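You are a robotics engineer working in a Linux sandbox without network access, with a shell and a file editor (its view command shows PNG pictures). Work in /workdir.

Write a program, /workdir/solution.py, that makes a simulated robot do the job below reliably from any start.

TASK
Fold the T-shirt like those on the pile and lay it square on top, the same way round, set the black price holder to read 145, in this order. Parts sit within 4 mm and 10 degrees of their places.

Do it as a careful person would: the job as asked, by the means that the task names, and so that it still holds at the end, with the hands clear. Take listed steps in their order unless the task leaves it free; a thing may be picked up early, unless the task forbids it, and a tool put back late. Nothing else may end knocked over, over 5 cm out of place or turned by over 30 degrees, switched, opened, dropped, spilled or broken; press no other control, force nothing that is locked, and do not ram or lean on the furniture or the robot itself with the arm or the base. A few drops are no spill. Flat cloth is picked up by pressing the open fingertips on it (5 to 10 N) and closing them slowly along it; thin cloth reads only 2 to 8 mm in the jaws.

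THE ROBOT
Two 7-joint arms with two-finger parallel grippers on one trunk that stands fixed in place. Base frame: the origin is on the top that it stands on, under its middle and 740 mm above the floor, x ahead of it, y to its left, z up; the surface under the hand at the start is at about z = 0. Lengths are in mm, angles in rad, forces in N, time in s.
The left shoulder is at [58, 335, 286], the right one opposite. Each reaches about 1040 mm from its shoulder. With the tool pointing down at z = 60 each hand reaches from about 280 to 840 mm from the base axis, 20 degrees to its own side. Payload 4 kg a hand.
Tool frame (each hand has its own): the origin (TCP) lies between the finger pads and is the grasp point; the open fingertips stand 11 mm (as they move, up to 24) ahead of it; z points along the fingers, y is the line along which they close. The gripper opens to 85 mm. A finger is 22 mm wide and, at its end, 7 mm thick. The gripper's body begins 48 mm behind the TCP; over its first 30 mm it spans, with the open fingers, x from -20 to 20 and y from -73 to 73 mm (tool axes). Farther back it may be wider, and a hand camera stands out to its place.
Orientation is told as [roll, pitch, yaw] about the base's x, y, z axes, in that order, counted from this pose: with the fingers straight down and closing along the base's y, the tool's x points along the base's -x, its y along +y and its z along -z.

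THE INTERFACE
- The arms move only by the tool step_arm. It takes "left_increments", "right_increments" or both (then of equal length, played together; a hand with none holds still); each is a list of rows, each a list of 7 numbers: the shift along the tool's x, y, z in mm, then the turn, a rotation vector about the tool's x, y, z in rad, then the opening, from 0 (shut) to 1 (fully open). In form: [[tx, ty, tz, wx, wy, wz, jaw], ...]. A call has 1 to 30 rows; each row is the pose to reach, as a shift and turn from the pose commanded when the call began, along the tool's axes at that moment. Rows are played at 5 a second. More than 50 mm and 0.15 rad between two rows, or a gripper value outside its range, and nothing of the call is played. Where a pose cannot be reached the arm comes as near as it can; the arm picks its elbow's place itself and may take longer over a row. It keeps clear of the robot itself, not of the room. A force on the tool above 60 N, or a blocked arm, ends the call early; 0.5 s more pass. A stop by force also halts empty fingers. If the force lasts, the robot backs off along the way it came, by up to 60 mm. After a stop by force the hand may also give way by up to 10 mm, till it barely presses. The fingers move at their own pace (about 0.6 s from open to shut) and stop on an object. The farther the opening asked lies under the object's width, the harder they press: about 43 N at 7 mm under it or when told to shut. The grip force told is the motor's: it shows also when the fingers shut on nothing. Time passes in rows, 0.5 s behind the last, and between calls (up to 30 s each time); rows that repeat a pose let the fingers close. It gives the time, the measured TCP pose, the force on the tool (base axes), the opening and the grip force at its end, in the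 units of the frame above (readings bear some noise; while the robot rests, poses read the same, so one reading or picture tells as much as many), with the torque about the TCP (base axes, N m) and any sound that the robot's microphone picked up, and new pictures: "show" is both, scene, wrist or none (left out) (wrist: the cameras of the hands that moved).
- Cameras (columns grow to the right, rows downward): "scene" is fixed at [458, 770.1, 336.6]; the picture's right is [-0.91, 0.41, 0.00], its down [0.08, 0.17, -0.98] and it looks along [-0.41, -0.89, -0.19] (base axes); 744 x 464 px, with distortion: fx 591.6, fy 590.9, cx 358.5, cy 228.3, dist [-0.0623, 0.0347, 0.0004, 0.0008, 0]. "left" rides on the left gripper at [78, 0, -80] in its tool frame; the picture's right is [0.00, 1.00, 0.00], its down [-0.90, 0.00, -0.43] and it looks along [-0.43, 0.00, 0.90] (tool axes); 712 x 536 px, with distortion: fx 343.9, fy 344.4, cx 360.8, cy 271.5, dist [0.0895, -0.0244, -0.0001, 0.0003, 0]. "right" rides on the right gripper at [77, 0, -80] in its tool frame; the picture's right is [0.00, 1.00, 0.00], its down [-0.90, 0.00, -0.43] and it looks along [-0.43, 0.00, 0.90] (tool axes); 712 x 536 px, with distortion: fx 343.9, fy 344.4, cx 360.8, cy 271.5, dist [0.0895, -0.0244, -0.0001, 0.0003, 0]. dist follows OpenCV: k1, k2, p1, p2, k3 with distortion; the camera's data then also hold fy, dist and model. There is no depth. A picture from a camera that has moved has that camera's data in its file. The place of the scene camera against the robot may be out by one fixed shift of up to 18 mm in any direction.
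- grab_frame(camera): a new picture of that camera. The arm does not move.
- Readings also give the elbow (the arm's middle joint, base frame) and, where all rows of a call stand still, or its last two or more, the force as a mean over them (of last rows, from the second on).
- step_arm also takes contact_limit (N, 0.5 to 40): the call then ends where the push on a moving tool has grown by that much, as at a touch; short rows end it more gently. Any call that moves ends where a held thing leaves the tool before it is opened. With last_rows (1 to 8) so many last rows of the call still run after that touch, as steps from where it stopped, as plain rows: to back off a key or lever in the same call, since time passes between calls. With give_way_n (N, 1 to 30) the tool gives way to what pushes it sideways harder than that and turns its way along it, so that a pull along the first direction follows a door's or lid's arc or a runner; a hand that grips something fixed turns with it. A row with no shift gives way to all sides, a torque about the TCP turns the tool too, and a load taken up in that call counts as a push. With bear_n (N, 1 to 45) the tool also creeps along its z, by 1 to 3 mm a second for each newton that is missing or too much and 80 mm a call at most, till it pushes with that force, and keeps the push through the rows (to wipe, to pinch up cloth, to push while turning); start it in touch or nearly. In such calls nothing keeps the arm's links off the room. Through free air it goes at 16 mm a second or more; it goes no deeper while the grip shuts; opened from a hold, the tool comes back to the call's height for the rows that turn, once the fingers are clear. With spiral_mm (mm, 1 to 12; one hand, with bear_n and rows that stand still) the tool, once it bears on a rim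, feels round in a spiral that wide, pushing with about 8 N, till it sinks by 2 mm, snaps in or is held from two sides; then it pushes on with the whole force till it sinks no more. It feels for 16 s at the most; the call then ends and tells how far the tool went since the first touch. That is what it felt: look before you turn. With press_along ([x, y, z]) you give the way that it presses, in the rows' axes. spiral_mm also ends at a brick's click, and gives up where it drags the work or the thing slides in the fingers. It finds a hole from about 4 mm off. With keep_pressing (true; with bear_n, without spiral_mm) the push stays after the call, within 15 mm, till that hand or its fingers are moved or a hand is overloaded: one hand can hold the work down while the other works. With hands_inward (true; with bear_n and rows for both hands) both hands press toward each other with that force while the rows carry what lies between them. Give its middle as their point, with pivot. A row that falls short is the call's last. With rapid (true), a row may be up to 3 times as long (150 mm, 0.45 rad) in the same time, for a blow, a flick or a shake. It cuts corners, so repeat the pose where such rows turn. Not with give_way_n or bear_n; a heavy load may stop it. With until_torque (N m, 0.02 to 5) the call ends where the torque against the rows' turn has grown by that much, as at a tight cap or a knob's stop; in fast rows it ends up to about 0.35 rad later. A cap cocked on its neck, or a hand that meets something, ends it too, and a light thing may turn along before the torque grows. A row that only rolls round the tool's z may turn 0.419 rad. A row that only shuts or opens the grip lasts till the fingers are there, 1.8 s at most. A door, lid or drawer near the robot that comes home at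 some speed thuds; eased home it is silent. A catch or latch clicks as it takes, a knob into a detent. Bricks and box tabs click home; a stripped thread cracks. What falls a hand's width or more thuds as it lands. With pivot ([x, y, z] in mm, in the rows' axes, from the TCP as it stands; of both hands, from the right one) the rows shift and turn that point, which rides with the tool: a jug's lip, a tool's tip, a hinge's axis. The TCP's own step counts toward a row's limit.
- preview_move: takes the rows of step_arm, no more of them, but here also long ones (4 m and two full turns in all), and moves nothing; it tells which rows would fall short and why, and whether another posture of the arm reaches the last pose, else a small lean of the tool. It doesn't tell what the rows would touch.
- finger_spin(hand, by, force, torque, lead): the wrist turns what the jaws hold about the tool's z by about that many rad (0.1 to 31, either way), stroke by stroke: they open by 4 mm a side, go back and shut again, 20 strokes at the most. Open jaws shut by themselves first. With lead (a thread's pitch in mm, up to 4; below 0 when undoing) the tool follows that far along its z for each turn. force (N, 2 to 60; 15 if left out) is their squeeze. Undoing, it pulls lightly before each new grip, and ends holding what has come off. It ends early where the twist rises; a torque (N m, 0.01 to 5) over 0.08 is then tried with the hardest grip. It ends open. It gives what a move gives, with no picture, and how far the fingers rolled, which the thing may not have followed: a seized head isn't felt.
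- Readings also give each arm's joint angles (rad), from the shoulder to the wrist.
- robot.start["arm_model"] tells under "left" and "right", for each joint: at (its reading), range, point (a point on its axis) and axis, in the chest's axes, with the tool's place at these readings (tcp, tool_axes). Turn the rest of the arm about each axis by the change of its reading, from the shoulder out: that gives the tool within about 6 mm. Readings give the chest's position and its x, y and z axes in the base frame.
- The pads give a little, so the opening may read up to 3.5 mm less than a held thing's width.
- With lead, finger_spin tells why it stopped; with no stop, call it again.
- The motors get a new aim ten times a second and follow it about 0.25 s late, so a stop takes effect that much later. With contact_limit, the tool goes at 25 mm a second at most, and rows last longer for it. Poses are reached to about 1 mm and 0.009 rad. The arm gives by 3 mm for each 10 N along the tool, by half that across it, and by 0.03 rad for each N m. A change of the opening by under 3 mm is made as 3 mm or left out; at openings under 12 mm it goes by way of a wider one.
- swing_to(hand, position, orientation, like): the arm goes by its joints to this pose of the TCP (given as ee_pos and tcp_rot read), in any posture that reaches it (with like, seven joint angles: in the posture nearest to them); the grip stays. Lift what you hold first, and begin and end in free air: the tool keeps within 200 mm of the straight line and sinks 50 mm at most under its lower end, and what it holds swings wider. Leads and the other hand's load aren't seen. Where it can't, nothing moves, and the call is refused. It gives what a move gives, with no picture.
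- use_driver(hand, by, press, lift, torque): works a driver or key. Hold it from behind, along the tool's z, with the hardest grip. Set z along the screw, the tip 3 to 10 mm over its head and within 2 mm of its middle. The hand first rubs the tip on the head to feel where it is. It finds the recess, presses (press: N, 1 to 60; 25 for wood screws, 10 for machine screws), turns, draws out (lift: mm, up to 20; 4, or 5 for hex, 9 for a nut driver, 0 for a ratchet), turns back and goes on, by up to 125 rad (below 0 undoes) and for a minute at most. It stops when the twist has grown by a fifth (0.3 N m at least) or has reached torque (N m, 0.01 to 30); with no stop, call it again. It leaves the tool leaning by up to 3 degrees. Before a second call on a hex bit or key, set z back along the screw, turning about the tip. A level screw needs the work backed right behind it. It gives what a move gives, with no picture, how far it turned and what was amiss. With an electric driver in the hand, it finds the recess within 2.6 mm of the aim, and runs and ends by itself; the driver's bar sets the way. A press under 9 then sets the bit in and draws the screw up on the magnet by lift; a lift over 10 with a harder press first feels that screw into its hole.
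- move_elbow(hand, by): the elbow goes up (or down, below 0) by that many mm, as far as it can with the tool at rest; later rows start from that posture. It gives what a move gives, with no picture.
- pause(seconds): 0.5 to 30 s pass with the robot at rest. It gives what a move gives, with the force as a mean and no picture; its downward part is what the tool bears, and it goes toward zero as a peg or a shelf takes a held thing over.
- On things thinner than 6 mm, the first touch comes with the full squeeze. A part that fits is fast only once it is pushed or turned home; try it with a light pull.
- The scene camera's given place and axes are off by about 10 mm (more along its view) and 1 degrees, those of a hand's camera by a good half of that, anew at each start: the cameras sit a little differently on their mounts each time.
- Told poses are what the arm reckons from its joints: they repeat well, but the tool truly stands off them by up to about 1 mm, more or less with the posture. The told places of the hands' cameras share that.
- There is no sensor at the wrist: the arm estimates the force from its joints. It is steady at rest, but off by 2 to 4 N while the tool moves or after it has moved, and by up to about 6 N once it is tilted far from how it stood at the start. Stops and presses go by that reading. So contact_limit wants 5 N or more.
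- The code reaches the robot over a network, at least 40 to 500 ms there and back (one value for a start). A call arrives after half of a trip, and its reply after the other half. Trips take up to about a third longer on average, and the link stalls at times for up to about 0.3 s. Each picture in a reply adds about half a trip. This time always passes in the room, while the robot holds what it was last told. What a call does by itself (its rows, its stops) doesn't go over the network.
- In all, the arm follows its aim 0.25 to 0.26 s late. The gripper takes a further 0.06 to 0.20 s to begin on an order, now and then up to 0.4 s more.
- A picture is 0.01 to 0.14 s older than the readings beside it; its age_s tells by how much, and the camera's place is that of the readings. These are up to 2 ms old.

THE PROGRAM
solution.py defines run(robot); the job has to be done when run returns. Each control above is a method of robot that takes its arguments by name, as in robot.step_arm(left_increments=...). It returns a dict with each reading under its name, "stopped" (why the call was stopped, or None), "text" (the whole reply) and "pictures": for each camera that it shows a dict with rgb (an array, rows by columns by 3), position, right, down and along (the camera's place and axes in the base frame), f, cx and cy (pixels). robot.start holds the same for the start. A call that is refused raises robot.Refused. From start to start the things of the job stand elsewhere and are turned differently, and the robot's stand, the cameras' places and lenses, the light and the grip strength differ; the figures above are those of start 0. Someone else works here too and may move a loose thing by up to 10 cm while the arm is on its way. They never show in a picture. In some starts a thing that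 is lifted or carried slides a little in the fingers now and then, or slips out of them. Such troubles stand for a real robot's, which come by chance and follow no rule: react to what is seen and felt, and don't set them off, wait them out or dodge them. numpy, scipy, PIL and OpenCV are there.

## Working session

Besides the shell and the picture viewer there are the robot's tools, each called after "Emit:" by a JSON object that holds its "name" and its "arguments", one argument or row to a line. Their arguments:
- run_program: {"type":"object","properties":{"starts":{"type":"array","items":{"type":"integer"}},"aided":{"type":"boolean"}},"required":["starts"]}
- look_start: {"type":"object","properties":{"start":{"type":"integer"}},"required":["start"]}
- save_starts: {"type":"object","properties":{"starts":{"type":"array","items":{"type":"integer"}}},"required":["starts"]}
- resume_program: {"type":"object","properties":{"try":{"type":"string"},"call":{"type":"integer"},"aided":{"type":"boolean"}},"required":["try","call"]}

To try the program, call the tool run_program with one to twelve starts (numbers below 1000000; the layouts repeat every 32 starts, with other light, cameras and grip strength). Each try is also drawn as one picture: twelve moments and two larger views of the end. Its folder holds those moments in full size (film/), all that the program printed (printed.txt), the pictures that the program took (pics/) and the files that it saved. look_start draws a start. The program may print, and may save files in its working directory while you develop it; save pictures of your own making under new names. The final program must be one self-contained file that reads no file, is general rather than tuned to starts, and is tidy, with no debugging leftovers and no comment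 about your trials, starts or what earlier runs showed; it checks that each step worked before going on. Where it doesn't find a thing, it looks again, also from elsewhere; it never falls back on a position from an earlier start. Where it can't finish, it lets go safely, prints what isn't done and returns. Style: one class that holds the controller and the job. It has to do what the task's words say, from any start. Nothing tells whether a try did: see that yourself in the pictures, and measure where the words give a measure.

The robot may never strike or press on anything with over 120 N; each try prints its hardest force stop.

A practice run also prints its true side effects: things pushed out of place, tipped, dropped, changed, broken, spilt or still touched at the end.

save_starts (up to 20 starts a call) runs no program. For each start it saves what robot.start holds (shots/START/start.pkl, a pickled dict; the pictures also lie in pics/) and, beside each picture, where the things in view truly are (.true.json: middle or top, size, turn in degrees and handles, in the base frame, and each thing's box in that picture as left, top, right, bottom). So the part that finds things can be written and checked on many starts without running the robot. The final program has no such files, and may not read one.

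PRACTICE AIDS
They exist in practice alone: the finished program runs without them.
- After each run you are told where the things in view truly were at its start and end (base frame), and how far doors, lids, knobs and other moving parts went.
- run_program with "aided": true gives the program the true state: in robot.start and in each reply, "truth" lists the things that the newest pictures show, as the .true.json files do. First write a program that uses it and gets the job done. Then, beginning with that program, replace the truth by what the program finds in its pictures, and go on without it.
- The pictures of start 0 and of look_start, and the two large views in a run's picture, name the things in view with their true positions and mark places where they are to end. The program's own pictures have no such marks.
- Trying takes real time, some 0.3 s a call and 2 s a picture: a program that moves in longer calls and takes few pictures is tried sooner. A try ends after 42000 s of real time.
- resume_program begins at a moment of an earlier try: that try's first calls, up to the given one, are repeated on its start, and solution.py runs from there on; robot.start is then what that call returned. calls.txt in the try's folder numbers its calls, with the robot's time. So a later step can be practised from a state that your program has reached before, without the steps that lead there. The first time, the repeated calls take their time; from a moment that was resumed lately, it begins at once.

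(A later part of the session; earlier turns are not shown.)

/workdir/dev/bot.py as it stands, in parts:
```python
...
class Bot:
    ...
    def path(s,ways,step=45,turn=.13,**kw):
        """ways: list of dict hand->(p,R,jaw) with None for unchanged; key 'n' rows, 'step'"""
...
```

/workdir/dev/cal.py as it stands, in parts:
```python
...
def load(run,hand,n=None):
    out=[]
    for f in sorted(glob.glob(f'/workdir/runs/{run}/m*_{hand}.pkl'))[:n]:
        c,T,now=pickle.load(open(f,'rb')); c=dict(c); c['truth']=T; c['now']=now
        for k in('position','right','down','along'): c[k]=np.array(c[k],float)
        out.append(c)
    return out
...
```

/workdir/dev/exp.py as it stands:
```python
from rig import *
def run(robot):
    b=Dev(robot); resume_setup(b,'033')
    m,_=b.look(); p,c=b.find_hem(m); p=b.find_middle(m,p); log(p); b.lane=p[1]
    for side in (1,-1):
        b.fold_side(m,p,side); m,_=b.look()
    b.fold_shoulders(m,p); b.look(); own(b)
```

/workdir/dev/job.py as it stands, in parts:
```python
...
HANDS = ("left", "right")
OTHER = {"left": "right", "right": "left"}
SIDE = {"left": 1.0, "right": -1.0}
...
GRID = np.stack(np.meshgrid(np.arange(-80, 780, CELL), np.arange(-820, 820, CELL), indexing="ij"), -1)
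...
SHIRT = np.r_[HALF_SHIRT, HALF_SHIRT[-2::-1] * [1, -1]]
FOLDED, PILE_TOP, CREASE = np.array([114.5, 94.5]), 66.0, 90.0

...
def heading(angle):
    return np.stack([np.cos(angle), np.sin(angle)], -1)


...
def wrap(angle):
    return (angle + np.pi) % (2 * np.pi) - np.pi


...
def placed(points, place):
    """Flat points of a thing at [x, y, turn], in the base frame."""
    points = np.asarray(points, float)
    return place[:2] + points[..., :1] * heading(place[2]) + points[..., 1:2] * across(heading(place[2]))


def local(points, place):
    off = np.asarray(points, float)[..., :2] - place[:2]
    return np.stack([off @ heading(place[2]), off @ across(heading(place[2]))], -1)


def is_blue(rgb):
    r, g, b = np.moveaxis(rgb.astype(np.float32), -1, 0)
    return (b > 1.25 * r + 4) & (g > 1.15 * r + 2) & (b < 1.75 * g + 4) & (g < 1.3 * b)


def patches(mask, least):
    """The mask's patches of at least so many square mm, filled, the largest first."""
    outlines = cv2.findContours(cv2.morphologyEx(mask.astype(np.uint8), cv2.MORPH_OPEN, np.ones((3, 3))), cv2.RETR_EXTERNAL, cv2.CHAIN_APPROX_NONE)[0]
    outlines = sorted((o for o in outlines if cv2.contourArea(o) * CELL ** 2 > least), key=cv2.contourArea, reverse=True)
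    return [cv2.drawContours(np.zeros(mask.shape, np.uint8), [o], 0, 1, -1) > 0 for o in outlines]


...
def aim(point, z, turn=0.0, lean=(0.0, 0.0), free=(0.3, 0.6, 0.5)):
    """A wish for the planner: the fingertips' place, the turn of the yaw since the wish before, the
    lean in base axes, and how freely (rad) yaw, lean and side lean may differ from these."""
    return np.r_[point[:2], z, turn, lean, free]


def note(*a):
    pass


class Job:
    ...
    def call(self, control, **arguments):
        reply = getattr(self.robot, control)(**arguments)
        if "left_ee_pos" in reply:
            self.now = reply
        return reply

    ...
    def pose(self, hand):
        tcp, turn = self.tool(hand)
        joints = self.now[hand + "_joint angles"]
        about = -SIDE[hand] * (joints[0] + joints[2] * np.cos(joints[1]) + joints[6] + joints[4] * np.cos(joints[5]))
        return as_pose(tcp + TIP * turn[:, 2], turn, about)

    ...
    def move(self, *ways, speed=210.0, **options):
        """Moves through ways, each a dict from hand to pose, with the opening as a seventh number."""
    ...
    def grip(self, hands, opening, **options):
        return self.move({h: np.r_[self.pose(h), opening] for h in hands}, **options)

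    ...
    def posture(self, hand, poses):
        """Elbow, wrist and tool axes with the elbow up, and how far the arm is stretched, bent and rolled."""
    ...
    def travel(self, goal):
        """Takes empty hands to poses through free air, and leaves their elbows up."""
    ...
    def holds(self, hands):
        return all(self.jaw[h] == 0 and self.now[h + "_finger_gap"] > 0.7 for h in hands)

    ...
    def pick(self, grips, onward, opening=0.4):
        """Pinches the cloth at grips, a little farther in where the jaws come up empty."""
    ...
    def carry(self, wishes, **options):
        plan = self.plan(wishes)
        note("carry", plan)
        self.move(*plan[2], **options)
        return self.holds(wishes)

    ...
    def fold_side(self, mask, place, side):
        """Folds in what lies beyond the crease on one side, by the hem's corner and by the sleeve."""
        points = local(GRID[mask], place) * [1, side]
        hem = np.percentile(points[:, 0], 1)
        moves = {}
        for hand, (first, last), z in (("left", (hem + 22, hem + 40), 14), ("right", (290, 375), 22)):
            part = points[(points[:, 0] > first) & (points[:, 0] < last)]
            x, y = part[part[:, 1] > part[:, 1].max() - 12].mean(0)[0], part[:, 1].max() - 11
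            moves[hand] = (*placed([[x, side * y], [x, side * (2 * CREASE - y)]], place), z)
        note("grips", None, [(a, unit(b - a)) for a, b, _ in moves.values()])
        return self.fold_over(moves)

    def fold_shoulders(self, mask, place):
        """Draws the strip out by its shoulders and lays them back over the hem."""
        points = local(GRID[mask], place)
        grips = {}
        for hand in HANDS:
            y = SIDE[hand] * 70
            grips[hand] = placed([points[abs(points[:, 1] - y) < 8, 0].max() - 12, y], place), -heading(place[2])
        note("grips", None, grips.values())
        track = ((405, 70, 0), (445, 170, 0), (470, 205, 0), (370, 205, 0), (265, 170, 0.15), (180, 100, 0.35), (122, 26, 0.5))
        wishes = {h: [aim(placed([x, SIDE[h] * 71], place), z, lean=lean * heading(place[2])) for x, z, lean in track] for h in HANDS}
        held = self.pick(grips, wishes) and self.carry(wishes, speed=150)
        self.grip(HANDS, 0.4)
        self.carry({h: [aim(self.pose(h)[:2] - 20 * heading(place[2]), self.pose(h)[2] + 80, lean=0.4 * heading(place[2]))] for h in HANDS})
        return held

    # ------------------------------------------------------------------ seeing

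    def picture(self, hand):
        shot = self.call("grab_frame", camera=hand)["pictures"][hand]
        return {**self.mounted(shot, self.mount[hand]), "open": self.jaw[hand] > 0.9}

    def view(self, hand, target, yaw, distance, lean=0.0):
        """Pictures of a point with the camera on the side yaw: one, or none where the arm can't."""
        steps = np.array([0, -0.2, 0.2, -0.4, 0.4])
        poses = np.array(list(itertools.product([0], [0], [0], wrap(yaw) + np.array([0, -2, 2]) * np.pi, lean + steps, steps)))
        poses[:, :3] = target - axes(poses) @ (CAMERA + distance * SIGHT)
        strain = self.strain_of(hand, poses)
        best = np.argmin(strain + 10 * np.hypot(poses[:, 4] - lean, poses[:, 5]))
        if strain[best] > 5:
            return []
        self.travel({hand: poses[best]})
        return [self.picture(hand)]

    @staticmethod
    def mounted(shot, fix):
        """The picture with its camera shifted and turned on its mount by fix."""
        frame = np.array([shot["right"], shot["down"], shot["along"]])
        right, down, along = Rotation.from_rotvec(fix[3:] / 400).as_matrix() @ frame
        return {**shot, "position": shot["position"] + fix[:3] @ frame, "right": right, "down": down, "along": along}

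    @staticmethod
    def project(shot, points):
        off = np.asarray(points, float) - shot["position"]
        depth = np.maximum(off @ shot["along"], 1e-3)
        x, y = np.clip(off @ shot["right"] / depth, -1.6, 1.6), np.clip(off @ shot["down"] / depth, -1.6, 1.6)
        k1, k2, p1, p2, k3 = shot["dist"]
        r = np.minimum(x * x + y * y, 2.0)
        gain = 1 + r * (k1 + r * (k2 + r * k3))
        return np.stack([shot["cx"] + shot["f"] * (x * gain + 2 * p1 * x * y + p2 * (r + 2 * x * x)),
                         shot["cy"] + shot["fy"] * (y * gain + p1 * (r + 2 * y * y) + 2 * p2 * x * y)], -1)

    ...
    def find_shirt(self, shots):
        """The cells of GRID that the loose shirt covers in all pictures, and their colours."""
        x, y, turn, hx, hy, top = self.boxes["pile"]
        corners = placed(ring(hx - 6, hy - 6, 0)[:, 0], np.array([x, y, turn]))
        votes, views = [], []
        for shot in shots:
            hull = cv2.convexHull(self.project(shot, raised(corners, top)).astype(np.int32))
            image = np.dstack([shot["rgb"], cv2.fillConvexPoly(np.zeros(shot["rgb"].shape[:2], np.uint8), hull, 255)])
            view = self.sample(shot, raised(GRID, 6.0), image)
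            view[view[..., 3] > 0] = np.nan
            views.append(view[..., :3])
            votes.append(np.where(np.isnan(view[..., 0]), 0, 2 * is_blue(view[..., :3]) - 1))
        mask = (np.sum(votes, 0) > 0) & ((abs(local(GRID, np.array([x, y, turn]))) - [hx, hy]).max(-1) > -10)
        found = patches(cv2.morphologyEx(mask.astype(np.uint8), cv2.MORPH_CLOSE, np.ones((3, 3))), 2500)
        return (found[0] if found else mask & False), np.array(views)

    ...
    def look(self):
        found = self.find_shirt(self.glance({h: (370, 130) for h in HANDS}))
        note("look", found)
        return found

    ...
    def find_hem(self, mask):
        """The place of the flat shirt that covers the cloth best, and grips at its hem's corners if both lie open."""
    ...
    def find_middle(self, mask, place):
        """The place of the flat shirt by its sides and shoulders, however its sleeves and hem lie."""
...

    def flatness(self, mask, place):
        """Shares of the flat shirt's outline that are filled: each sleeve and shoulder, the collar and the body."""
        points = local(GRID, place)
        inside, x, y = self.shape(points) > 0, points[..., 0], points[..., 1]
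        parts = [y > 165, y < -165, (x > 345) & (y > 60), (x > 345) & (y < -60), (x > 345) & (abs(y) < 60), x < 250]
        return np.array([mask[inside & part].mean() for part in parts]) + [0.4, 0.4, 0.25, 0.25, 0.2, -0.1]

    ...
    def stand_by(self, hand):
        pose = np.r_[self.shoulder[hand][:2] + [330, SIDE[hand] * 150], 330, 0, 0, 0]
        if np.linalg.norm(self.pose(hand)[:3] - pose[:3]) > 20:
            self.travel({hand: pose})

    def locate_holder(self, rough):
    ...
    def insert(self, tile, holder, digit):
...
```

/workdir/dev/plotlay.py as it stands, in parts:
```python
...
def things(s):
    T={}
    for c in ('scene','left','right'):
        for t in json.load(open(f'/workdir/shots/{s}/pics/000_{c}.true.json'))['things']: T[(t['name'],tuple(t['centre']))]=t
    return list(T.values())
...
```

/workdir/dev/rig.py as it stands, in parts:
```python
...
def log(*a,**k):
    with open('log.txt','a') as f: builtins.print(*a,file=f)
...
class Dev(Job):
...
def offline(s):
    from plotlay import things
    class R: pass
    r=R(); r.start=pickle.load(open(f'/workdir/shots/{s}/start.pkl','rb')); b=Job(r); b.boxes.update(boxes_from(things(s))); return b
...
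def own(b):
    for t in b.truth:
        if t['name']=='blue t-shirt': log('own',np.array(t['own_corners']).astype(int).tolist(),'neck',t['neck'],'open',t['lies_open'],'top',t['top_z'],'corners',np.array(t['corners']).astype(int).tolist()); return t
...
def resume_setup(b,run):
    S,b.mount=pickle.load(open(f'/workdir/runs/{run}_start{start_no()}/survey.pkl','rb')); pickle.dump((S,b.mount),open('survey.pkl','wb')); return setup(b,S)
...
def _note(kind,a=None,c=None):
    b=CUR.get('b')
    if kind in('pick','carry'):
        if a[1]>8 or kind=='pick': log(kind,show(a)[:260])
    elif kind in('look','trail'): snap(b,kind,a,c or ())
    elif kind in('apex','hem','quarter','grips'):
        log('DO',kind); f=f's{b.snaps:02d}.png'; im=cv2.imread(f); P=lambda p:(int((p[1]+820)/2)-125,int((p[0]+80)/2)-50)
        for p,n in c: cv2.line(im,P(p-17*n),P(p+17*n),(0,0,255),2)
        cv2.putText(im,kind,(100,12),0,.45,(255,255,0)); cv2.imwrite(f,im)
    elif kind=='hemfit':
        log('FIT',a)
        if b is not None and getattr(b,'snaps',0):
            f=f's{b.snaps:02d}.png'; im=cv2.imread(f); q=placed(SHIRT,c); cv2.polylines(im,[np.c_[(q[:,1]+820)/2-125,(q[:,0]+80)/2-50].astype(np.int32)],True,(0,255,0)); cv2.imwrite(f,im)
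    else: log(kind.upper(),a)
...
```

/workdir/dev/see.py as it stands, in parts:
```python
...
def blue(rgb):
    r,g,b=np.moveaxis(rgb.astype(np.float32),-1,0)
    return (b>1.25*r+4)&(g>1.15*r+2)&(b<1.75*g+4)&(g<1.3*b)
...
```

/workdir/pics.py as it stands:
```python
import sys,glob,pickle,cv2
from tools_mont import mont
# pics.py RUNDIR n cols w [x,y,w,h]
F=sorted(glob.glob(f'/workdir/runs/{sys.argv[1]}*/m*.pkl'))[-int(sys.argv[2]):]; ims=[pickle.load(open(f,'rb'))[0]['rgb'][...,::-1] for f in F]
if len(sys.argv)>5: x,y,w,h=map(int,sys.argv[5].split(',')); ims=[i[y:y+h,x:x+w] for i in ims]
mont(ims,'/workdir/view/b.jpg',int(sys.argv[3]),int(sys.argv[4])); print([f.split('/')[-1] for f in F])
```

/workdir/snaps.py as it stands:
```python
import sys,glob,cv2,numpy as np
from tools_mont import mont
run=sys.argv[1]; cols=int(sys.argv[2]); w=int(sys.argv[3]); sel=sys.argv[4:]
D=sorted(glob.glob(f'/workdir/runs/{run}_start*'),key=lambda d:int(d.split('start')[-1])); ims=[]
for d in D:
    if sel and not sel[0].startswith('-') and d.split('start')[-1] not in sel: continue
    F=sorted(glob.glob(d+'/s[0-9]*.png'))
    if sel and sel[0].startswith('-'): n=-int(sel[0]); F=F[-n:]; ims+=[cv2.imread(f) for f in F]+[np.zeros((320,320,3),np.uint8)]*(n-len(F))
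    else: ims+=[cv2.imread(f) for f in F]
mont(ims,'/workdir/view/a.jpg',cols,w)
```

```bash
cd /workdir && ls runs/027_start9 runs/034_start9 runs/034_start9/film; cat runs/034_start9/log.txt | cut -c1-220; tail -30 runs/027_start9/log.txt | cut -c1-240; cat tools_mont.py
```

```text
runs/027_start9:
calls.txt
film
film.png
log.txt
m008_scene.pkl
m010_scene.pkl
m012_scene.pkl
m014_scene.pkl
m019_left.pkl
m020_scene.pkl
o2.png
pics
printed.txt
solution.py

runs/034_start9:
calls.txt
film
film.png
log.txt
m003_left.pkl
m004_right.pkl
m013_left.pkl
m014_right.pkl
m024_left.pkl
m025_right.pkl
m036_left.pkl
m037_right.pkl
pics
printed.txt
s01.pkl
s01.png
s02.pkl
s02.png
s03.pkl
s03.png
s04.pkl
s04.png
solution.py
survey.pkl

runs/034_start9/film:
00_0s.png
01_16s.png
02_39s.png
03_50s.png
04_66s.png
05_77s.png
06_97s.png
07_108s.png
08_131s.png
09_150s.png
10_186s.png
11_201s.png
lane -254.27850877192984 558.0
[1] step t=108.1 T=13 l[369,-125,400][1.57,-0.12,-0.0]F[0,1,2]g85.2 r[370,-385,400][-1.57,-0.12,0.0]F[0,3,1]g85.2  
[2] swin t=113.8 T=17 r[370,-384,400][-1.57,-0.12,-0.0]F[-1,0,2]g85.2  
[3] grab t=None T=18  left
[4] grab t=None T=19  right
FIT (np.float64(1.0), 33, np.float64(1.081408))
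[ 168.35 -232.74   -0.12]
DO grips
pick cost 1.8 worst 0.3 l [-0.11,-0.0,0.0] [-0.11,-0.0,0.0] [-0.11,-0.01,0.01] [-0.1,-0.02,0.05] [-0.09,-0.1,0.29] [-0.1,-0.14,0.31] ; r [-0.37,-0.11,0.0] [-0.38,-0.42,0.01] [-0.38,-0.1,0.01] [-0.38,-0.03,0.04] [-0.38,-0
[5] step t=119.6 T=24 l[208,-98,80][-0.11,0.0,0.0]F[-3,0,-1]g30.1 r[501,-47,82][-0.37,-0.11,0.0]F[-1,2,2]g30.1  
[6] step t=121.7 T=30 l[207,-99,8][-0.11,0.0,0.0]F[-3,1,0]g30.1 r[501,-47,7][-0.38,-0.42,0.01]F[0,0,2]g30.1  
[7] step t=123.9 T=44 l[207,-100,1][-0.12,0.0,-0.01]F[-3,2,8]g30.4 r[501,-46,6][-0.38,-0.42,0.01]F[0,-2,8]g30.4  
[8] step t=130.7 T=95 l[208,-102,2][-0.12,0.01,-0.01]F[-2,0,8]g2.8 r[500,-45,6][-0.37,-0.42,0.01]F[-1,-1,9]g2.8  
[9] step t=134.3 T=131 l[195,-191,9][-0.11,-0.18,0.41]F[-4,-1,-2]g2.8 r[463,-313,17][-0.37,-0.06,0.38]F[-2,1,2]g2.8  
[10] step t=135.5 T=140 l[195,-191,10][-0.11,-0.17,0.41]F[-4,0,0]g30.1 r[463,-313,17][-0.37,-0.06,0.38]F[-2,2,2]g29.4  
[11] step t=136.7 T=146 l[193,-210,88][-0.11,-0.21,0.41]F[-3,-1,-1]g29.4 r[461,-334,97][-0.38,-0.02,0.38]F[0,2,-1]g29.4  
[12] step t=140.8 T=148 l[370,-103,399][1.57,-0.12,0.0]F[-2,0,-2]g85.2 r[369,-362,401][-1.57,-0.11,0.0]F[2,1,0]g85.2  
[13] grab t=None T=149  left
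[14] grab t=None T=150  right
DO grips
pick cost 14.1 worst 2.8 l [0.13,-0.36,-0.19] [0.14,-0.3,-0.02] [0.14,-0.21,-0.04] [0.14,-0.19,-0.08] [0.15,-0.11,-0.27] [0.15,-0.11,-0.36] ; r [-1.0,0.39,-0.24] [-1.02,0.5,-0.01] [-1.02,0.13,0.02] [-1.02,0.09,0.0] [-1.0
[15] step t=146.1 T=155 l[174,-371,79][0.13,-0.36,-0.19]F[-1,1,-1]g29.4 r[483,-453,78][-1.0,0.39,-0.24]F[0,3,1]g30.1  
[16] swin t=148.0 T=156 r[482,-455,81][-1.0,0.4,-0.24]F[-1,1,0]g30.1  
[17] step t=150.2 T=161 l[173,-372,8][0.14,-0.3,-0.02]F[-3,-2,0]g29.4 r[480,-452,7][-1.03,0.5,-0.01]F[-4,1,6]g30.1  
[18] step t=152.4 T=180 l[173,-373,5][0.14,-0.3,-0.02]F[0,0,8]g30.1 r[480,-452,7][-1.03,0.5,-0.01]F[-3,1,7]g30.1  
[19] step t=154.8 T=206 l[171,-373,5][0.14,-0.3,-0.02]F[-3,3,10]g3.1 r[481,-453,8][-1.03,0.5,-0.01]F[-2,0,10]g2.5  
[20] step t=158.3 T=245 l[183,-276,9][0.14,-0.1,-0.37]F[1,-1,2]g3.1 r[503,-271,19][-1.04,0.3,-0.24]F[-2,0,3]g2.5  
[21] step t=159.3 T=255 l[182,-275,8][0.14,-0.1,-0.37]F[0,0,4]g30.4 r[503,-270,19][-1.04,0.3,-0.24]F[-2,1,3]g30.4  
[22] step t=160.4 T=263 l[185,-255,87][0.14,-0.1,-0.39]F[2,1,1]g30.1 r[505,-250,100][-1.04,0.31,-0.24]F[-1,1,1]g30.4  
[23] step t=164.2 T=266 l[370,-102,400][1.57,-0.12,-0.0]F[-2,-1,0]g84.9 r[370,-362,401][-1.57,-0.12,0.0]F[1,1,1]g85.2  
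[24] grab t=None T=266  left
[25] grab t=None T=267  right
DO grips
pick cost 3.9 worst 0.1 l [-1.69,0.13,0.08] [-1.69,0.13,0.04] [-1.68,0.13,0.08] [-1.66,0.21,0.21] [-1.65,0.27,0.28] [-1.64,0.13,0.1] [-1.63,0.11,0.19] [-1.61,0.27,0.34] [-1.59,0.21,0.46] ; r [-1.72,-0.06,-0.0] [-1.72,-0.
[26] step t=173.9 T=277 l[560,-210,80][-1.69,0.14,0.07]F[-1,1,-1]g34.1 r[534,-348,79][-1.72,-0.06,-0.0]F[-1,1,1]g34.4  
[27] step t=175.1 T=280 l[562,-208,9][-1.69,0.13,0.04]F[1,0,0]g34.1 r[533,-348,8][-1.72,-0.07,-0.0]F[-2,2,2]g34.4  
[28] step t=177.3 T=299 l[563,-210,3][-1.69,0.13,0.04]F[0,2,7]g34.4 r[533,-347,1][-1.72,-0.07,-0.0]F[-2,0,9]g34.7  
[29] step t=179.9 T=326 l[562,-212,3][-1.69,0.14,0.04]F[-1,1,8]g3.1 r[533,-347,2][-1.72,-0.08,-0.0]F[-2,1,8]g2.5  
[30] step t=185.9 T=391 l[298,-176,19][-1.6,0.12,0.45]F[1,-1,0]g3.1 r[280,-317,22][-1.96,-0.05,-0.14]F[2,2,1]g2.5  
[31] step t=187.1 T=404 l[298,-176,19][-1.6,0.12,0.45]F[0,-1,0]g34.1 r[280,-317,22][-1.96,-0.05,-0.14]F[2,2,0]g34.4  
[32] step t=188.6 T=416 l[278,-174,99][-1.57,0.52,0.37]F[2,-1,0]g34.1 r[261,-315,102][-2.01,0.24,0.07]F[2,0,2]g34.4  
[33] step t=195.3 T=424 l[341,-124,305][0.59,0.08,0.11]F[-3,0,-2]g85.2 r[371,-363,398][-1.57,-0.12,-0.0]F[-1,2,1]g85.2  
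[34] step t=197.9 T=426 l[370,-103,400][1.57,-0.12,-0.0]F[-1,-2,-2]g85.2 r[371,-362,401][-1.58,-0.12,-0.0]F[-1,2,2]g85.2  
[35] swin t=201.0 T=429 l[371,-103,400][1.57,-0.12,0.0]F[0,-2,-2]g85.2  
[36] grab t=None T=430  left
[37] grab t=None T=430  right
own [[349, -285, 4], [345, -255, 12], [335, -311, 28], [365, -272, 5]] neck [263.0, -237.0, 12.0] open 0.27 top 50.0 corners [[472, -377, 9], [503, -216, 16], [278, -169, 5], [262, -297, 24]]
cost 11.0 worst 3.3 l [-0.63,-0.0,-0.7] [-0.63,-0.0,-0.7] [-0.63,-0.0,-0.7] [-0.63,-0.0,-0.7] [-0.63,-0.0,-0.7] [-0.41,0.0,-0.68] [-0.19,-0.0,-0.7] [-0.19,-0.0,-0.7] [-0.19,-0.0,-0.7] [-0.19,-0.0,-0.7] ; r [-0.23,-0.4,0.58] [-0.23,-0.38,0.5
[1] step t=185.9 T=6 l[458,-148,78][-0.62,-0.01,-0.7]F[0,-2,1]g45.9 r[425,-409,79][-0.23,-0.4,0.57]F[1,2,1]g47.1  
[2] step t=186.9 T=7 l[458,-148,31][-0.62,0.0,-0.7]F[-2,-1,3]g45.9 r[427,-410,30][-0.23,-0.38,0.59]F[1,0,2]g47.1  
[3] step t=188.6 T=8 l[458,-149,16][-0.63,0.0,-0.7]F[-1,-1,4]g45.9 stopped in row 1 (left hand): the force on the tool changed by as much as was asked; the commanded pose now lies on the row's line, as far along as the tool got stopped in r
[4] step t=190.1 T=10 r[427,-411,17][-0.23,-0.38,0.58]F[2,2,1]g47.1 stopped in row 1 (right hand): the force on the tool changed by as much as was asked; the commanded pose now lies on the row's line, as far along as the tool got stopped in
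[5] step t=191.9 T=19 l[421,-199,16][-0.63,-0.0,-0.7]F[-1,-1,1]g45.9 r[403,-352,18][-0.24,-0.4,0.57]F[3,0,0]g47.1  
[6] step t=194.1 T=44 l[422,-199,16][-0.63,-0.0,-0.7]F[-1,-2,2]g5.6 r[403,-352,18][-0.24,-0.4,0.57]F[3,0,0]g3.7  
[7] step t=196.5 T=72 l[362,-190,225][-0.62,-0.0,-0.7]F[0,-1,2]g5.6 r[344,-347,225][-0.23,-0.4,0.57]F[3,-1,1]g3.7  
[8] grab t=None T=74  scene
[9] step t=199.3 T=104 l[269,113,234][-0.19,-0.01,-0.7]F[1,-2,0]g5.6 r[318,-37,235][0.2,-0.4,0.57]F[2,-2,-1]g3.7  
[10] grab t=None T=106  scene
[11] step t=201.2 T=125 l[346,139,170][-0.18,-0.0,-0.7]F[0,-2,1]g5.6 r[394,-12,170][0.2,-0.4,0.57]F[0,0,1]g3.7  
[12] grab t=None T=126  scene
[13] step t=202.9 T=149 l[402,156,90][-0.19,0.0,-0.7]F[0,-2,1]g5.6 r[449,6,90][0.21,-0.4,0.58]F[1,-1,0]g3.7  
[14] grab t=None T=151  scene
[15] step t=204.0 T=162 l[402,156,90][-0.18,0.0,-0.7]F[0,-2,1]g34.4 r[450,6,90][0.21,-0.4,0.58]F[1,-1,0]g34.4  
[16] step t=205.1 T=172 l[412,215,96][-0.18,0.0,-0.7]F[0,-2,1]g34.4 r[493,-35,96][0.21,-0.4,0.58]F[1,-1,0]g34.4  
[17] step t=206.4 T=172 l[411,215,197][-0.19,0.0,-0.7]F[2,-2,0]g34.4 r[493,-36,197][0.21,-0.4,0.58]F[2,2,-1]g34.4  
[18] step t=210.8 T=175 l[384,7,400][-1.57,0.0,0.15]F[-2,0,-2]g85.2 r[398,-400,360][-0.0,0.0,0.0]F[0,2,2]g84.9  
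[19] grab t=None T=176  left
own [[365, -27, 71], [323, 110, 73], [329, 70, 81], [319, 28, 69]] neck [268.0, 50.0, 70.0] open 0.32 top 116.0 corners [[331, -51, 61], [499, 7, 83], [452, 187, 80], [265, 152, 51]]
[20] grab t=None T=177  scene
import sys, cv2, numpy as np
def mont(files, out, cols=3, w=None):
    ims=[cv2.imread(f) if isinstance(f,str) else f for f in files]
    if w: ims=[cv2.resize(i,(w,int(i.shape[0]*w/i.shape[1])),interpolation=cv2.INTER_AREA) for i in ims]
    H=max(i.shape[0] for i in ims); W=max(i.shape[1] for i in ims)
    rows=(len(ims)+cols-1)//cols
    M=np.zeros((rows*H,cols*W,3),np.uint8)
    for k,i in enumerate(ims):
        M[k//cols*H:k//cols*H+i.shape[0],k%cols*W:k%cols*W+i.shape[1]]=i
    cv2.imwrite(out,M)
if __name__=='__main__':
    mont(sys.argv[4:],sys.argv[1],int(sys.argv[2]),int(sys.argv[3]) or None)
```

View /workdir/start0/pics/000_scene.png

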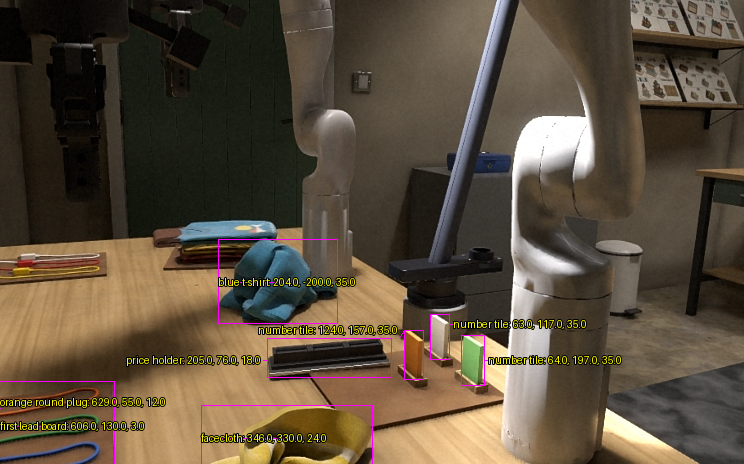

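```bash
cd /workdir && cat runs/027_start9/solution.py | head; python3 pics.py 027 6 3 520; ls runs/027_start9/pics; python3 - <<'E'
import pickle
c,t,n=pickle.load(open('/workdir/runs/027_start9/m019_left.pkl','rb'))
for x in t:
    if 'shirt' in x['name'] or 'pile' in x['name']: print(x)
E
```

```text
import sys, importlib
sys.path.insert(0,'/workdir/dev')
def run(robot):
    import exp
    exp.run(robot)
['m008_scene.pkl', 'm010_scene.pkl', 'm012_scene.pkl', 'm014_scene.pkl', 'm019_left.pkl', 'm020_scene.pkl']
110_scene.json
110_scene.png
119_scene.json
119_scene.png
121_scene.json
121_scene.png
123_scene.json
123_scene.png
125_scene.json
125_scene.png
130_left.json
130_left.png
131_scene.json
131_scene.png
{'name': 'blue t-shirt', 'centre': [387.0, 75.0, 83.0], 'corners': [[331.0, -51.0, 61.0], [499.0, 7.0, 83.0], [452.0, 187.0, 80.0], [265.0, 152.0, 51.0]], 'top_z': 116.0, 'own_corners': [[365.0, -27.0, 71.0], [323.0, 110.0, 73.0], [329.0, 70.0, 81.0], [319.0, 28.0, 69.0]], 'lies_open': 0.32, 'neck': [268.0, 50.0, 70.0]}
{'name': 'folded t-shirt', 'centre': [383.0, 67.0, 58.0], 'size': [189.0, 229.0, 21.0], 'yaw': 108.0, 'tilt': 0, 'foot_top_z': [48.0, 68.0]}
{'name': 'folded t-shirt', 'centre': [387.0, 67.0, 37.0], 'size': [189.0, 229.0, 21.0], 'yaw': 109.0, 'tilt': 0, 'foot_top_z': [27.0, 48.0]}
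{'name': 'folded t-shirt', 'centre': [377.0, 68.0, 16.0], 'size': [189.0, 229.0, 21.0], 'yaw': 107.0, 'tilt': 0, 'foot_top_z': [4.0, 28.0]}
{'name': 'shirt board', 'centre': [382.0, 68.0, 3.0], 'size': [210.0, 250.0, 6.0], 'yaw': 108.0, 'tilt': 0, 'foot_top_z': [0.0, 6.0]}
```

View /workdir/view/b.jpg

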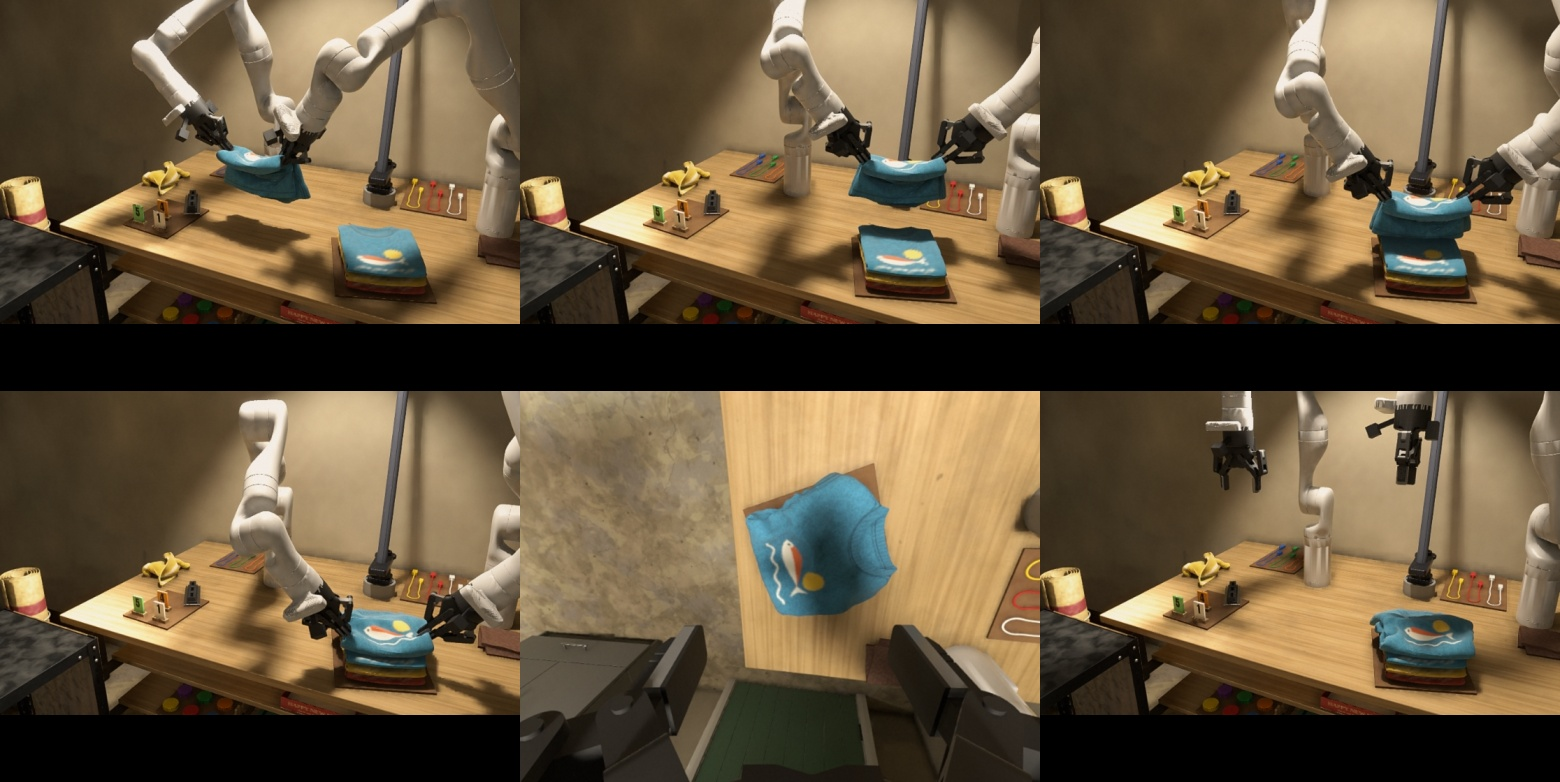

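```bash
cd /workdir && python3 snaps.py 034 4 400 && python3 - <<'E'
import pickle,sys,numpy as np
sys.path.insert(0,'dev')
from job import *
p=np.array([168.35,-232.74,-0.12])
for k in (1,2,3,4):
    m,v,t,n=pickle.load(open(f'runs/034_start9/s{k:02d}.pkl','rb'))
    q=local(GRID[m],p)
    print(k,[(x,int(q[abs(q[:,0]-x)<5,1].min()),int(q[abs(q[:,0]-x)<5,1].max())) for x in range(20,420,50) if (abs(q[:,0]-x)<5).any()], int(q[:,0].min()),int(q[:,0].max()))
    if t: print('   ',local(np.array(t[0]['corners']),p).round().tolist(),local(np.array(t[0]['own_corners']),p).round().tolist(),local(np.array(t[0]['neck']),p).round(),t[0]['top_z'])
E
```

```text
1 [(20, -152, 148), (70, -151, 150), (120, -150, 154), (170, -152, 152), (220, -155, 152), (270, -176, 217), (320, -189, 224), (370, -168, 143)] -17 412
    [[354.0, -192.0], [313.0, 238.0], [-12.0, 140.0], [-7.0, -148.0]] [[7.0, -151.0], [-8.0, 140.0], [308.0, 226.0], [346.0, -147.0]] [410.  -0.] 32.0
2 [(20, -148, 80), (70, -148, 80), (120, -148, 81), (170, -151, 80), (220, -154, 79), (270, -175, 76), (320, -186, 76), (370, -166, 76)] -23 412
    [[355.0, -189.0], [398.0, 77.0], [-24.0, 79.0], [-8.0, -142.0]] [[4.0, -146.0], [-13.0, 24.0], [302.0, -62.0], [344.0, -145.0]] [407.   4.] 31.0
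3 [(20, -75, 78), (70, -79, 78), (120, -79, 78), (170, -77, 78), (220, -75, 76), (270, -71, 74), (320, -70, 75), (370, -67, 75)] -23 416
    [[423.0, -49.0], [397.0, 77.0], [-25.0, 78.0], [-15.0, -83.0]] [[-11.0, -15.0], [-14.0, 23.0], [301.0, -44.0], [340.0, 34.0]] [407.   4.] 43.0
4 [(120, -63, 75), (170, -69, 73), (220, -104, 66), (270, -107, 61), (320, -106, 57)] 88 334
    [[319.0, -107.0], [330.0, 57.0], [101.0, 76.0], [101.0, -53.0]] [[186.0, -30.0], [178.0, -1.0], [175.0, -58.0], [200.0, -15.0]] [94.  7.] 50.0
```

View /workdir/view/a.jpg

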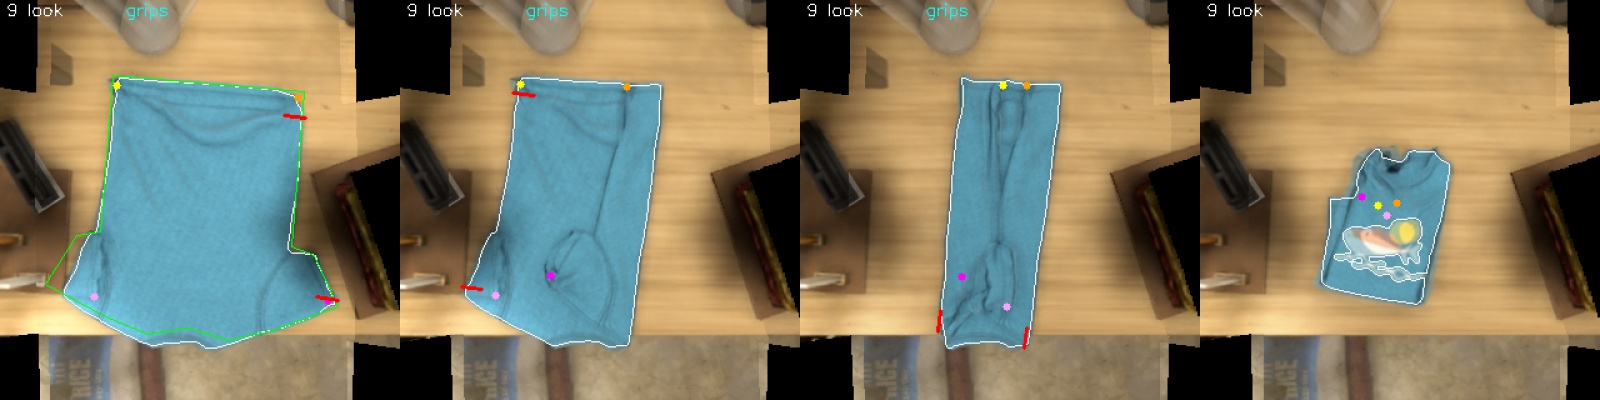

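```bash
cd /workdir && python3 - <<'E'
import re
s=open('dev/job.py').read()
s=s.replace("FOLDED, PILE_TOP, CREASE = np.array([114.5, 94.5]), 66.0, 90.0","FOLDED, PILE_TOP = np.array([114.5, 94.5]), 66.0\nCREASE = np.array([0.0, 95.0, 0.032])\nCLAMP = 105.0")
s=s.replace("""            moves[hand] = (*placed([[x, side * y], [x, side * (2 * CREASE - y)]], place), z)
""","""            mirrored = placed(local([x, y], CREASE) * [1, -1], CREASE)
            moves[hand] = (*placed(np.array([[x, y], mirrored]) * [1, side], place), z)
""")
a=s.index("    def fold_shoulders"); b=s.index("    # ------------------------------------------------------------------ seeing\n")
s=s[:a]+'''    def fold_shoulders(self, mask, place):
        """Draws the strip out by its shoulders and lays them back over the hem."""
        points, ahead = local(GRID[mask], place), heading(place[2])
        spots = {h: np.array([points[abs(points[:, 1] - SIDE[h] * 68) < 8, 0].max() - 12, SIDE[h] * 68]) for h in HANDS}
        grips = {h: (placed(spots[h], place), -ahead) for h in HANDS}
        note("grips", None, grips.values())
        track = ((10, 70, 0), (50, 170, 0), (75, 205, 0), (-25, 205, 0), (-130, 170, 0.15), (-215, 100, 0.35), (-273, 26, 0.5))
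        wishes = {h: [aim(grips[h][0] + shift * ahead, z, lean=lean * ahead) for shift, z, lean in track] for h in HANDS}
        held = self.pick(grips, wishes) and self.carry(wishes, speed=150)
        self.grip(HANDS, 0.4)
        self.carry({h: [aim(self.pose(h)[:2] - 20 * ahead, self.pose(h)[2] + 80, lean=0.4 * ahead)] for h in HANDS})
        return held

    def scoops(self, packet, half):
        """For each hand, how it best takes the packet by its side and lays it on the pile: a list of poses."""
        pile = np.r_[self.pile[:2], packet[2] + wrap(self.pile[2] - packet[2])]
        along = CLAMP - FOLDED[0]
        stations = [(packet, 0, 62, 80), (packet, 0, 62, 10), (packet, 0, 0, 10), (packet, 0, 0, 60), (packet, 0, 0, 110 + FOLDED[0] - along)]
        stations += [(pile, ahead, 0, PILE_TOP + z) for ahead, z in ((85, 150), (85, 125), (35, 70), (0, 24))]
        stations += [(pile, 0, 60, PILE_TOP + z) for z in (30, 130)]
        ways = {}
        for hand in HANDS:
            side, options = SIDE[hand] * np.sign(np.cos(packet[2])), []
            for toe, tilt, camera in itertools.product(np.arange(-0.7, 0.71, 0.1), (0.55, 0.7, 0.85), (1, -1)):
                way = np.array([np.r_[placed([along + ahead, side * (half - 24)] - back * heading(side * (toe - np.pi / 2)), place), z,
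                                      place[2] + side * (toe - np.pi / 2) + camera * np.pi / 2, 0, -camera * tilt] for place, ahead, back, z in stations])
                way[:, 3] -= 2 * np.pi * np.round(self.posture(hand, way)[5].mean() / (2 * np.pi))
                away = np.broadcast_to(self.rest(OTHER[hand]), way.shape)
                strain = self.strain({hand: way, OTHER[hand]: away}).max()
                options.append((strain + 25 * abs(toe) ** 2 + 20 * abs(tilt - 0.75) + 2 * abs(self.posture(hand, way)[5]).max(), strain, way))
            ways[hand] = min(options, key=lambda option: option[0])
            note("scoop", (hand, ways[hand][:2], ways[hand][2][[0, -1]]))
        return [{h: ways[h][2][k] for h in HANDS} for k in range(len(stations))]

    def transfer(self, packet, half):
        """Scoops the packet up by its sides and lays it on the pile, the collar first."""
        ways = self.scoops(packet, half)
        self.travel({h: np.r_[ways[0][h], 0.55] for h in HANDS})
        self.move({h: ways[1][h] + [0, 0, 20, 0, 0, 0] for h in HANDS})
        for hand in HANDS:
            self.move({hand: ways[1][hand]}, speed=25, contact_limit=5)
        level = {h: np.r_[ways[2][h][:2], self.pose(h)[2], ways[2][h][3:]] for h in HANDS}
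        self.move(level, speed=60)
        self.move(*[{h: np.r_[level[h], opening] for h in HANDS} for opening in (0.4, 0.25, 0.1, 0, 0)])
        if not self.holds(HANDS):
            return False
        self.move(*ways[3:5], speed=150)
        note("scene")
        self.move(ways[5], speed=150)
        for way in ways[6:9]:
            self.move(way, speed=120)
            note("scene")
        self.grip(HANDS, 0.4)
        self.move(*ways[9:], speed=120)
        return True

'''+s[b:]
s=s.replace('''        pose = np.r_[self.shoulder[hand][:2] + [330, SIDE[hand] * 150], 330, 0, 0, 0]
        if np.linalg.norm(self.pose(hand)[:3] - pose[:3]) > 20:
            self.travel({hand: pose})
''','''        if np.linalg.norm(self.pose(hand)[:3] - self.rest(hand)[:3]) > 20:
            self.travel({hand: self.rest(hand)})

    def rest(self, hand):
        return np.r_[self.shoulder[hand][:2] + [330, SIDE[hand] * 150], 330, 0, 0, 0]
''')
s=s.replace('''            votes.append(np.where(np.isnan(view[..., 0]), 0, 2 * is_blue(view[..., :3]) - 1))
''','''            blue = cv2.morphologyEx(is_blue(view[..., :3]).astype(np.uint8), cv2.MORPH_CLOSE, np.ones((7, 7)))
            votes.append(np.where(np.isnan(view[..., 0]), 0, 2 * sum(patches(blue, 200), np.zeros(blue.shape)) - 1))
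''')
s=s.replace('''    def flatness(self''','''    @staticmethod
    def find_box(mask, turn):
        """The rectangle, turned about so, that holds the cloth but for its tips: its place and half sides."""
        points, boxes = GRID[mask], []
        for trial in turn + np.arange(-0.3, 0.3, 0.01):
            low, high = np.percentile(local(points, np.array([0, 0, trial])), [3, 97], axis=0)
            boxes.append((np.r_[placed((low + high) / 2, np.array([0, 0, trial])), trial], (high - low) / 1.88))
        return min(boxes, key=lambda box: box[1].prod())

    def flatness(self''')
open('dev/job.py','w').write(s)
r=open('dev/rig.py').read()
r=r.replace("    elif kind=='hemfit':","    elif kind=='scene':\n        if getattr(b,'film',0): b.call('grab_frame',camera='scene')\n    elif kind=='hemfit':")
r+='''
def verdict(b):
    t=[t for t in b.truth if t['name']=='blue t-shirt'][0]; P=max((t for t in b.truth if t['name']=='folded t-shirt'),key=lambda t:t['centre'][2])
    a=np.radians(P['yaw']+90); a=b.pile[2]+wrap(2*(a-b.pile[2]))/2; pl=np.r_[P['centre'][:2],a]
    log('VERDICT corners',local(np.array(t['corners']),pl).round().tolist(),'own',local(np.array(t['own_corners']),pl).round().tolist(),'neck',local(np.array(t['neck']),pl).round().tolist(),t['neck'][2],'top',t['top_z'],'pile',P['centre'],P['yaw'])
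def pilepics(b):
    b.stand_by('right'); out=[]
    for yaw,lean in((b.pile[2]+np.pi/2,0),(b.pile[2]+np.pi,-.6),(b.pile[2]-np.pi/2,-.6)):
        out+=b.view('left',np.r_[b.pile[:2],85],yaw,300,lean)
    verdict(b); return out
'''
open('dev/rig.py','w').write(r)
open('dev/exp.py','w').write('''from rig import *
def run(robot):
    b=Dev(robot); resume_setup(b,'033'); b.film=1
    m,_=b.look(); p,c=b.find_hem(m); p=b.find_middle(m,p); log(p); b.lane=p[1]
    for side in (1,-1):
        b.fold_side(m,p,side); m,_=b.look()
    b.fold_shoulders(m,p); m,_=b.look(); own(b)
    q,half=b.find_box(m,p[2]+np.pi); log('BOX',q,half)
    q[:2]=placed([FOLDED[0]-half[0],0],q)
    b.transfer(q,half[1]); pilepics(b); b.call('grab_frame',camera='scene')
''')
E
cd dev && python3 - <<'E'
from rig import *
import time
job.note=lambda *a: print(a)
for s in (9,2,4,13,19,24,0,3,21):
    b=offline(s)
    from plotlay import things
    P=max((t for t in things(s) if t['name']=='folded t-shirt'),key=lambda t:t['centre'][2])
    B=s in(0,3,21); a=np.radians(P['yaw']+90); a0=0 if B else np.pi; a=a0+wrap(2*(a-a0))/2
    b.pile=np.r_[P['centre'][:2],a]; print(s,b.pile)
    t=time.time(); w=b.scoops(np.array([600 if B else 376,-220,a0]),90); 
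    print('both',b.strain({h:np.array([x[h] for x in w]) for h in HANDS}).max(-1).round(),time.time()-t)
E
```

```text
9 [383.    67.     3.46]
('scoop', ('left', (np.float64(15.49209104363748), np.float64(0.17656312277098607)), array([[ 425.44, -106.58,   80.  ,   -0.7 ,    0.  ,   -0.7 ],
       [ 394.22,  188.29,  196.  ,   -0.39,    0.  ,   -0.7 ]])))
('scoop', ('right', (np.float64(3.841058676466248), np.float64(0.17656312277098607)), array([[ 385.5 , -348.  ,   80.  ,    0.  ,    0.  ,    0.7 ],
       [ 430.97,  -49.9 ,  196.  ,    0.31,    0.  ,    0.7 ]])))
both [0. 0. 0. 0. 0. 0. 0. 0. 0. 0. 0.] 0.21747684478759766
2 [289.    84.     3.53]
('scoop', ('left', (np.float64(18.396429642671308), np.float64(0.0)), array([[ 425.44, -106.58,   80.  ,   -0.7 ,    0.  ,   -0.55],
       [ 291.73,  205.78,  196.  ,   -0.32,    0.  ,   -0.55]])))
('scoop', ('right', (np.float64(3.841230572068061), np.float64(0.17656312277098607)), array([[ 385.5 , -348.  ,   80.  ,    0.  ,    0.  ,    0.7 ],
       [ 345.01,  -29.27,  196.  ,    0.38,    0.  ,    0.7 ]])))
both [0. 0. 0. 0. 0. 0. 0. 0. 0. 0. 0.] 0.21738266944885254
4 [297.    65.     2.91]
('scoop', ('left', (np.float64(7.384158812900868), np.float64(0.17656312277098607)), array([[409.64, -96.89,  80.  ,  -0.4 ,   0.  ,  -0.7 ],
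       [356.3 , 175.76, 196.  ,  -0.63,   0.  ,  -0.7 ]])))
('scoop', ('right', (np.float64(5.940737604364791), np.float64(0.17656312277098607)), array([[ 403.82, -345.23,   80.  ,    0.3 ,    0.  ,    0.7 ],
       [ 295.79,  -61.29,  196.  ,    0.07,    0.  ,    0.7 ]])))
both [0. 0. 0. 0. 0. 0. 0. 0. 0. 0. 0.] 0.22086095809936523
13 [328.   106.     3.11]
('scoop', ('left', (np.float64(9.669359728202245), np.float64(0.17656312277098607)), array([[415.22, -99.59,  80.  ,  -0.5 ,   0.  ,  -0.7 ],
       [370.38, 223.25, 196.  ,  -0.53,   0.  ,  -0.7 ]])))
('scoop', ('right', (np.float64(5.932412876812865), np.float64(0.17656312277098607)), array([[ 403.82, -345.23,   80.  ,    0.3 ,    0.  ,    0.7 ],
       [ 350.91,  -18.2 ,  196.  ,    0.27,    0.  ,    0.7 ]])))
both [0. 0. 0. 0. 0. 0. 0. 0. 0. 0. 0.] 0.21651315689086914
19 [394.    60.     3.28]
('scoop', ('left', (np.float64(30.9661921641663), np.float64(12.926968277800242)), array([[ 425.44, -106.58,   80.  ,   -0.7 ,    0.  ,   -0.55],
       [ 426.11,  177.5 ,  196.  ,   -0.56,    0.  ,   -0.55]])))
('scoop', ('right', (np.float64(3.8414313357089904), np.float64(0.17656312277098607)), array([[ 385.5 , -348.  ,   80.  ,    0.  ,    0.  ,    0.7 ],
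       [ 420.94,  -63.45,  196.  ,    0.14,    0.  ,    0.7 ]])))
both [ 0. 13.  0.  0.  0.  0.  0.  0.  0.  0.  0.] 0.22046256065368652
24 [313.    90.     3.05]
('scoop', ('left', (np.float64(9.672262431614477), np.float64(0.17656312277098607)), array([[415.22, -99.59,  80.  ,  -0.5 ,   0.  ,  -0.7 ],
       [361.46, 204.87, 196.  ,  -0.59,   0.  ,  -0.7 ]])))
('scoop', ('right', (np.float64(5.931305733081198), np.float64(0.17656312277098607)), array([[ 403.82, -345.23,   80.  ,    0.3 ,    0.  ,    0.7 ],
       [ 329.38,  -35.22,  196.  ,    0.21,    0.  ,    0.7 ]])))
both [0. 0. 0. 0. 0. 0. 0. 0. 0. 0. 0.] 0.21891188621520996Traceback (most recent call last):
  File "<stdin>", line 7, in <module>
ValueError: max() iterable argument is empty
```

Emit:
{"name": "resume_program", "arguments": {
  "try": "014_start9",
  "call": 44,
  "aided": true
}}

```text
start 9: the program ran to its end; ended at 245 s after 61 calls; force stops 0; side effects: none; picture: runs/035_start9/film.png
truly, at the start (base frame, mm): blue t-shirt middle [300.0, -197.0, 32.0], its own corners (two of the hem, then the upper outer ends) [[304.0, -276.0, 1.0], [295.0, -204.0, 1.0], [398.0, -148.0, 1.0], [223.0, -252.0, 1.0]], the middle of its top edge [322.0, -113.0, 5.0], 20% lying open; price holder middle [283.0, -529.0, 17.0], turned -147.0 degrees; number tile middle [463.0, -514.0, 35.0], turned 87.0 degrees; number tile middle [401.0, -551.0, 35.0], turned 87.0 degrees; number tile middle [459.0, -594.0, 35.0], turned 87.0 degrees; folded t-shirt middle [383.0, 67.0, 58.0], turned 108.0 degrees; folded t-shirt middle [387.0, 67.0, 37.0], turned 109.0 degrees; number board middle [386.0, -550.0, 8.0], turned 87.0 degrees; folded t-shirt middle [377.0, 68.0, 16.0], turned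 107.0 degrees; shirt board middle [382.0, 68.0, 3.0], turned 108.0 degrees
truly, at the end (base frame, mm): blue t-shirt middle [381.0, 73.0, 86.0], its own corners (two of the hem, then the upper outer ends) [[337.0, 38.0, 76.0], [314.0, 99.0, 78.0], [337.0, 111.0, 79.0], [451.0, -20.0, 64.0]], the middle of its top edge [266.0, 35.0, 68.0], 27% lying open; price holder middle [283.0, -529.0, 17.0], turned -147.0 degrees; number tile middle [463.0, -514.0, 35.0], turned 87.0 degrees; number tile middle [401.0, -551.0, 35.0], turned 87.0 degrees; number tile middle [459.0, -594.0, 35.0], turned 87.0 degrees; folded t-shirt middle [384.0, 67.0, 58.0], turned 108.0 degrees; folded t-shirt middle [387.0, 67.0, 37.0], turned 109.0 degrees; folded t-shirt middle [377.0, 68.0, 16.0], turned 107.0 degrees; shirt board middle [382.0, 68.0, 3.0], turned 108.0 degrees; brown duster middle [194.0, 347.0, 12.0], its own corners [[230.0, 286.0, 3.0], [239.0, 303.0, 5.0], [258.0, 306.0, 3.0], [242.0, 292.0, 20.0]], 30% lying open; number board middle [386.0, -550.0, 8.0], turned 87.0 degrees
```

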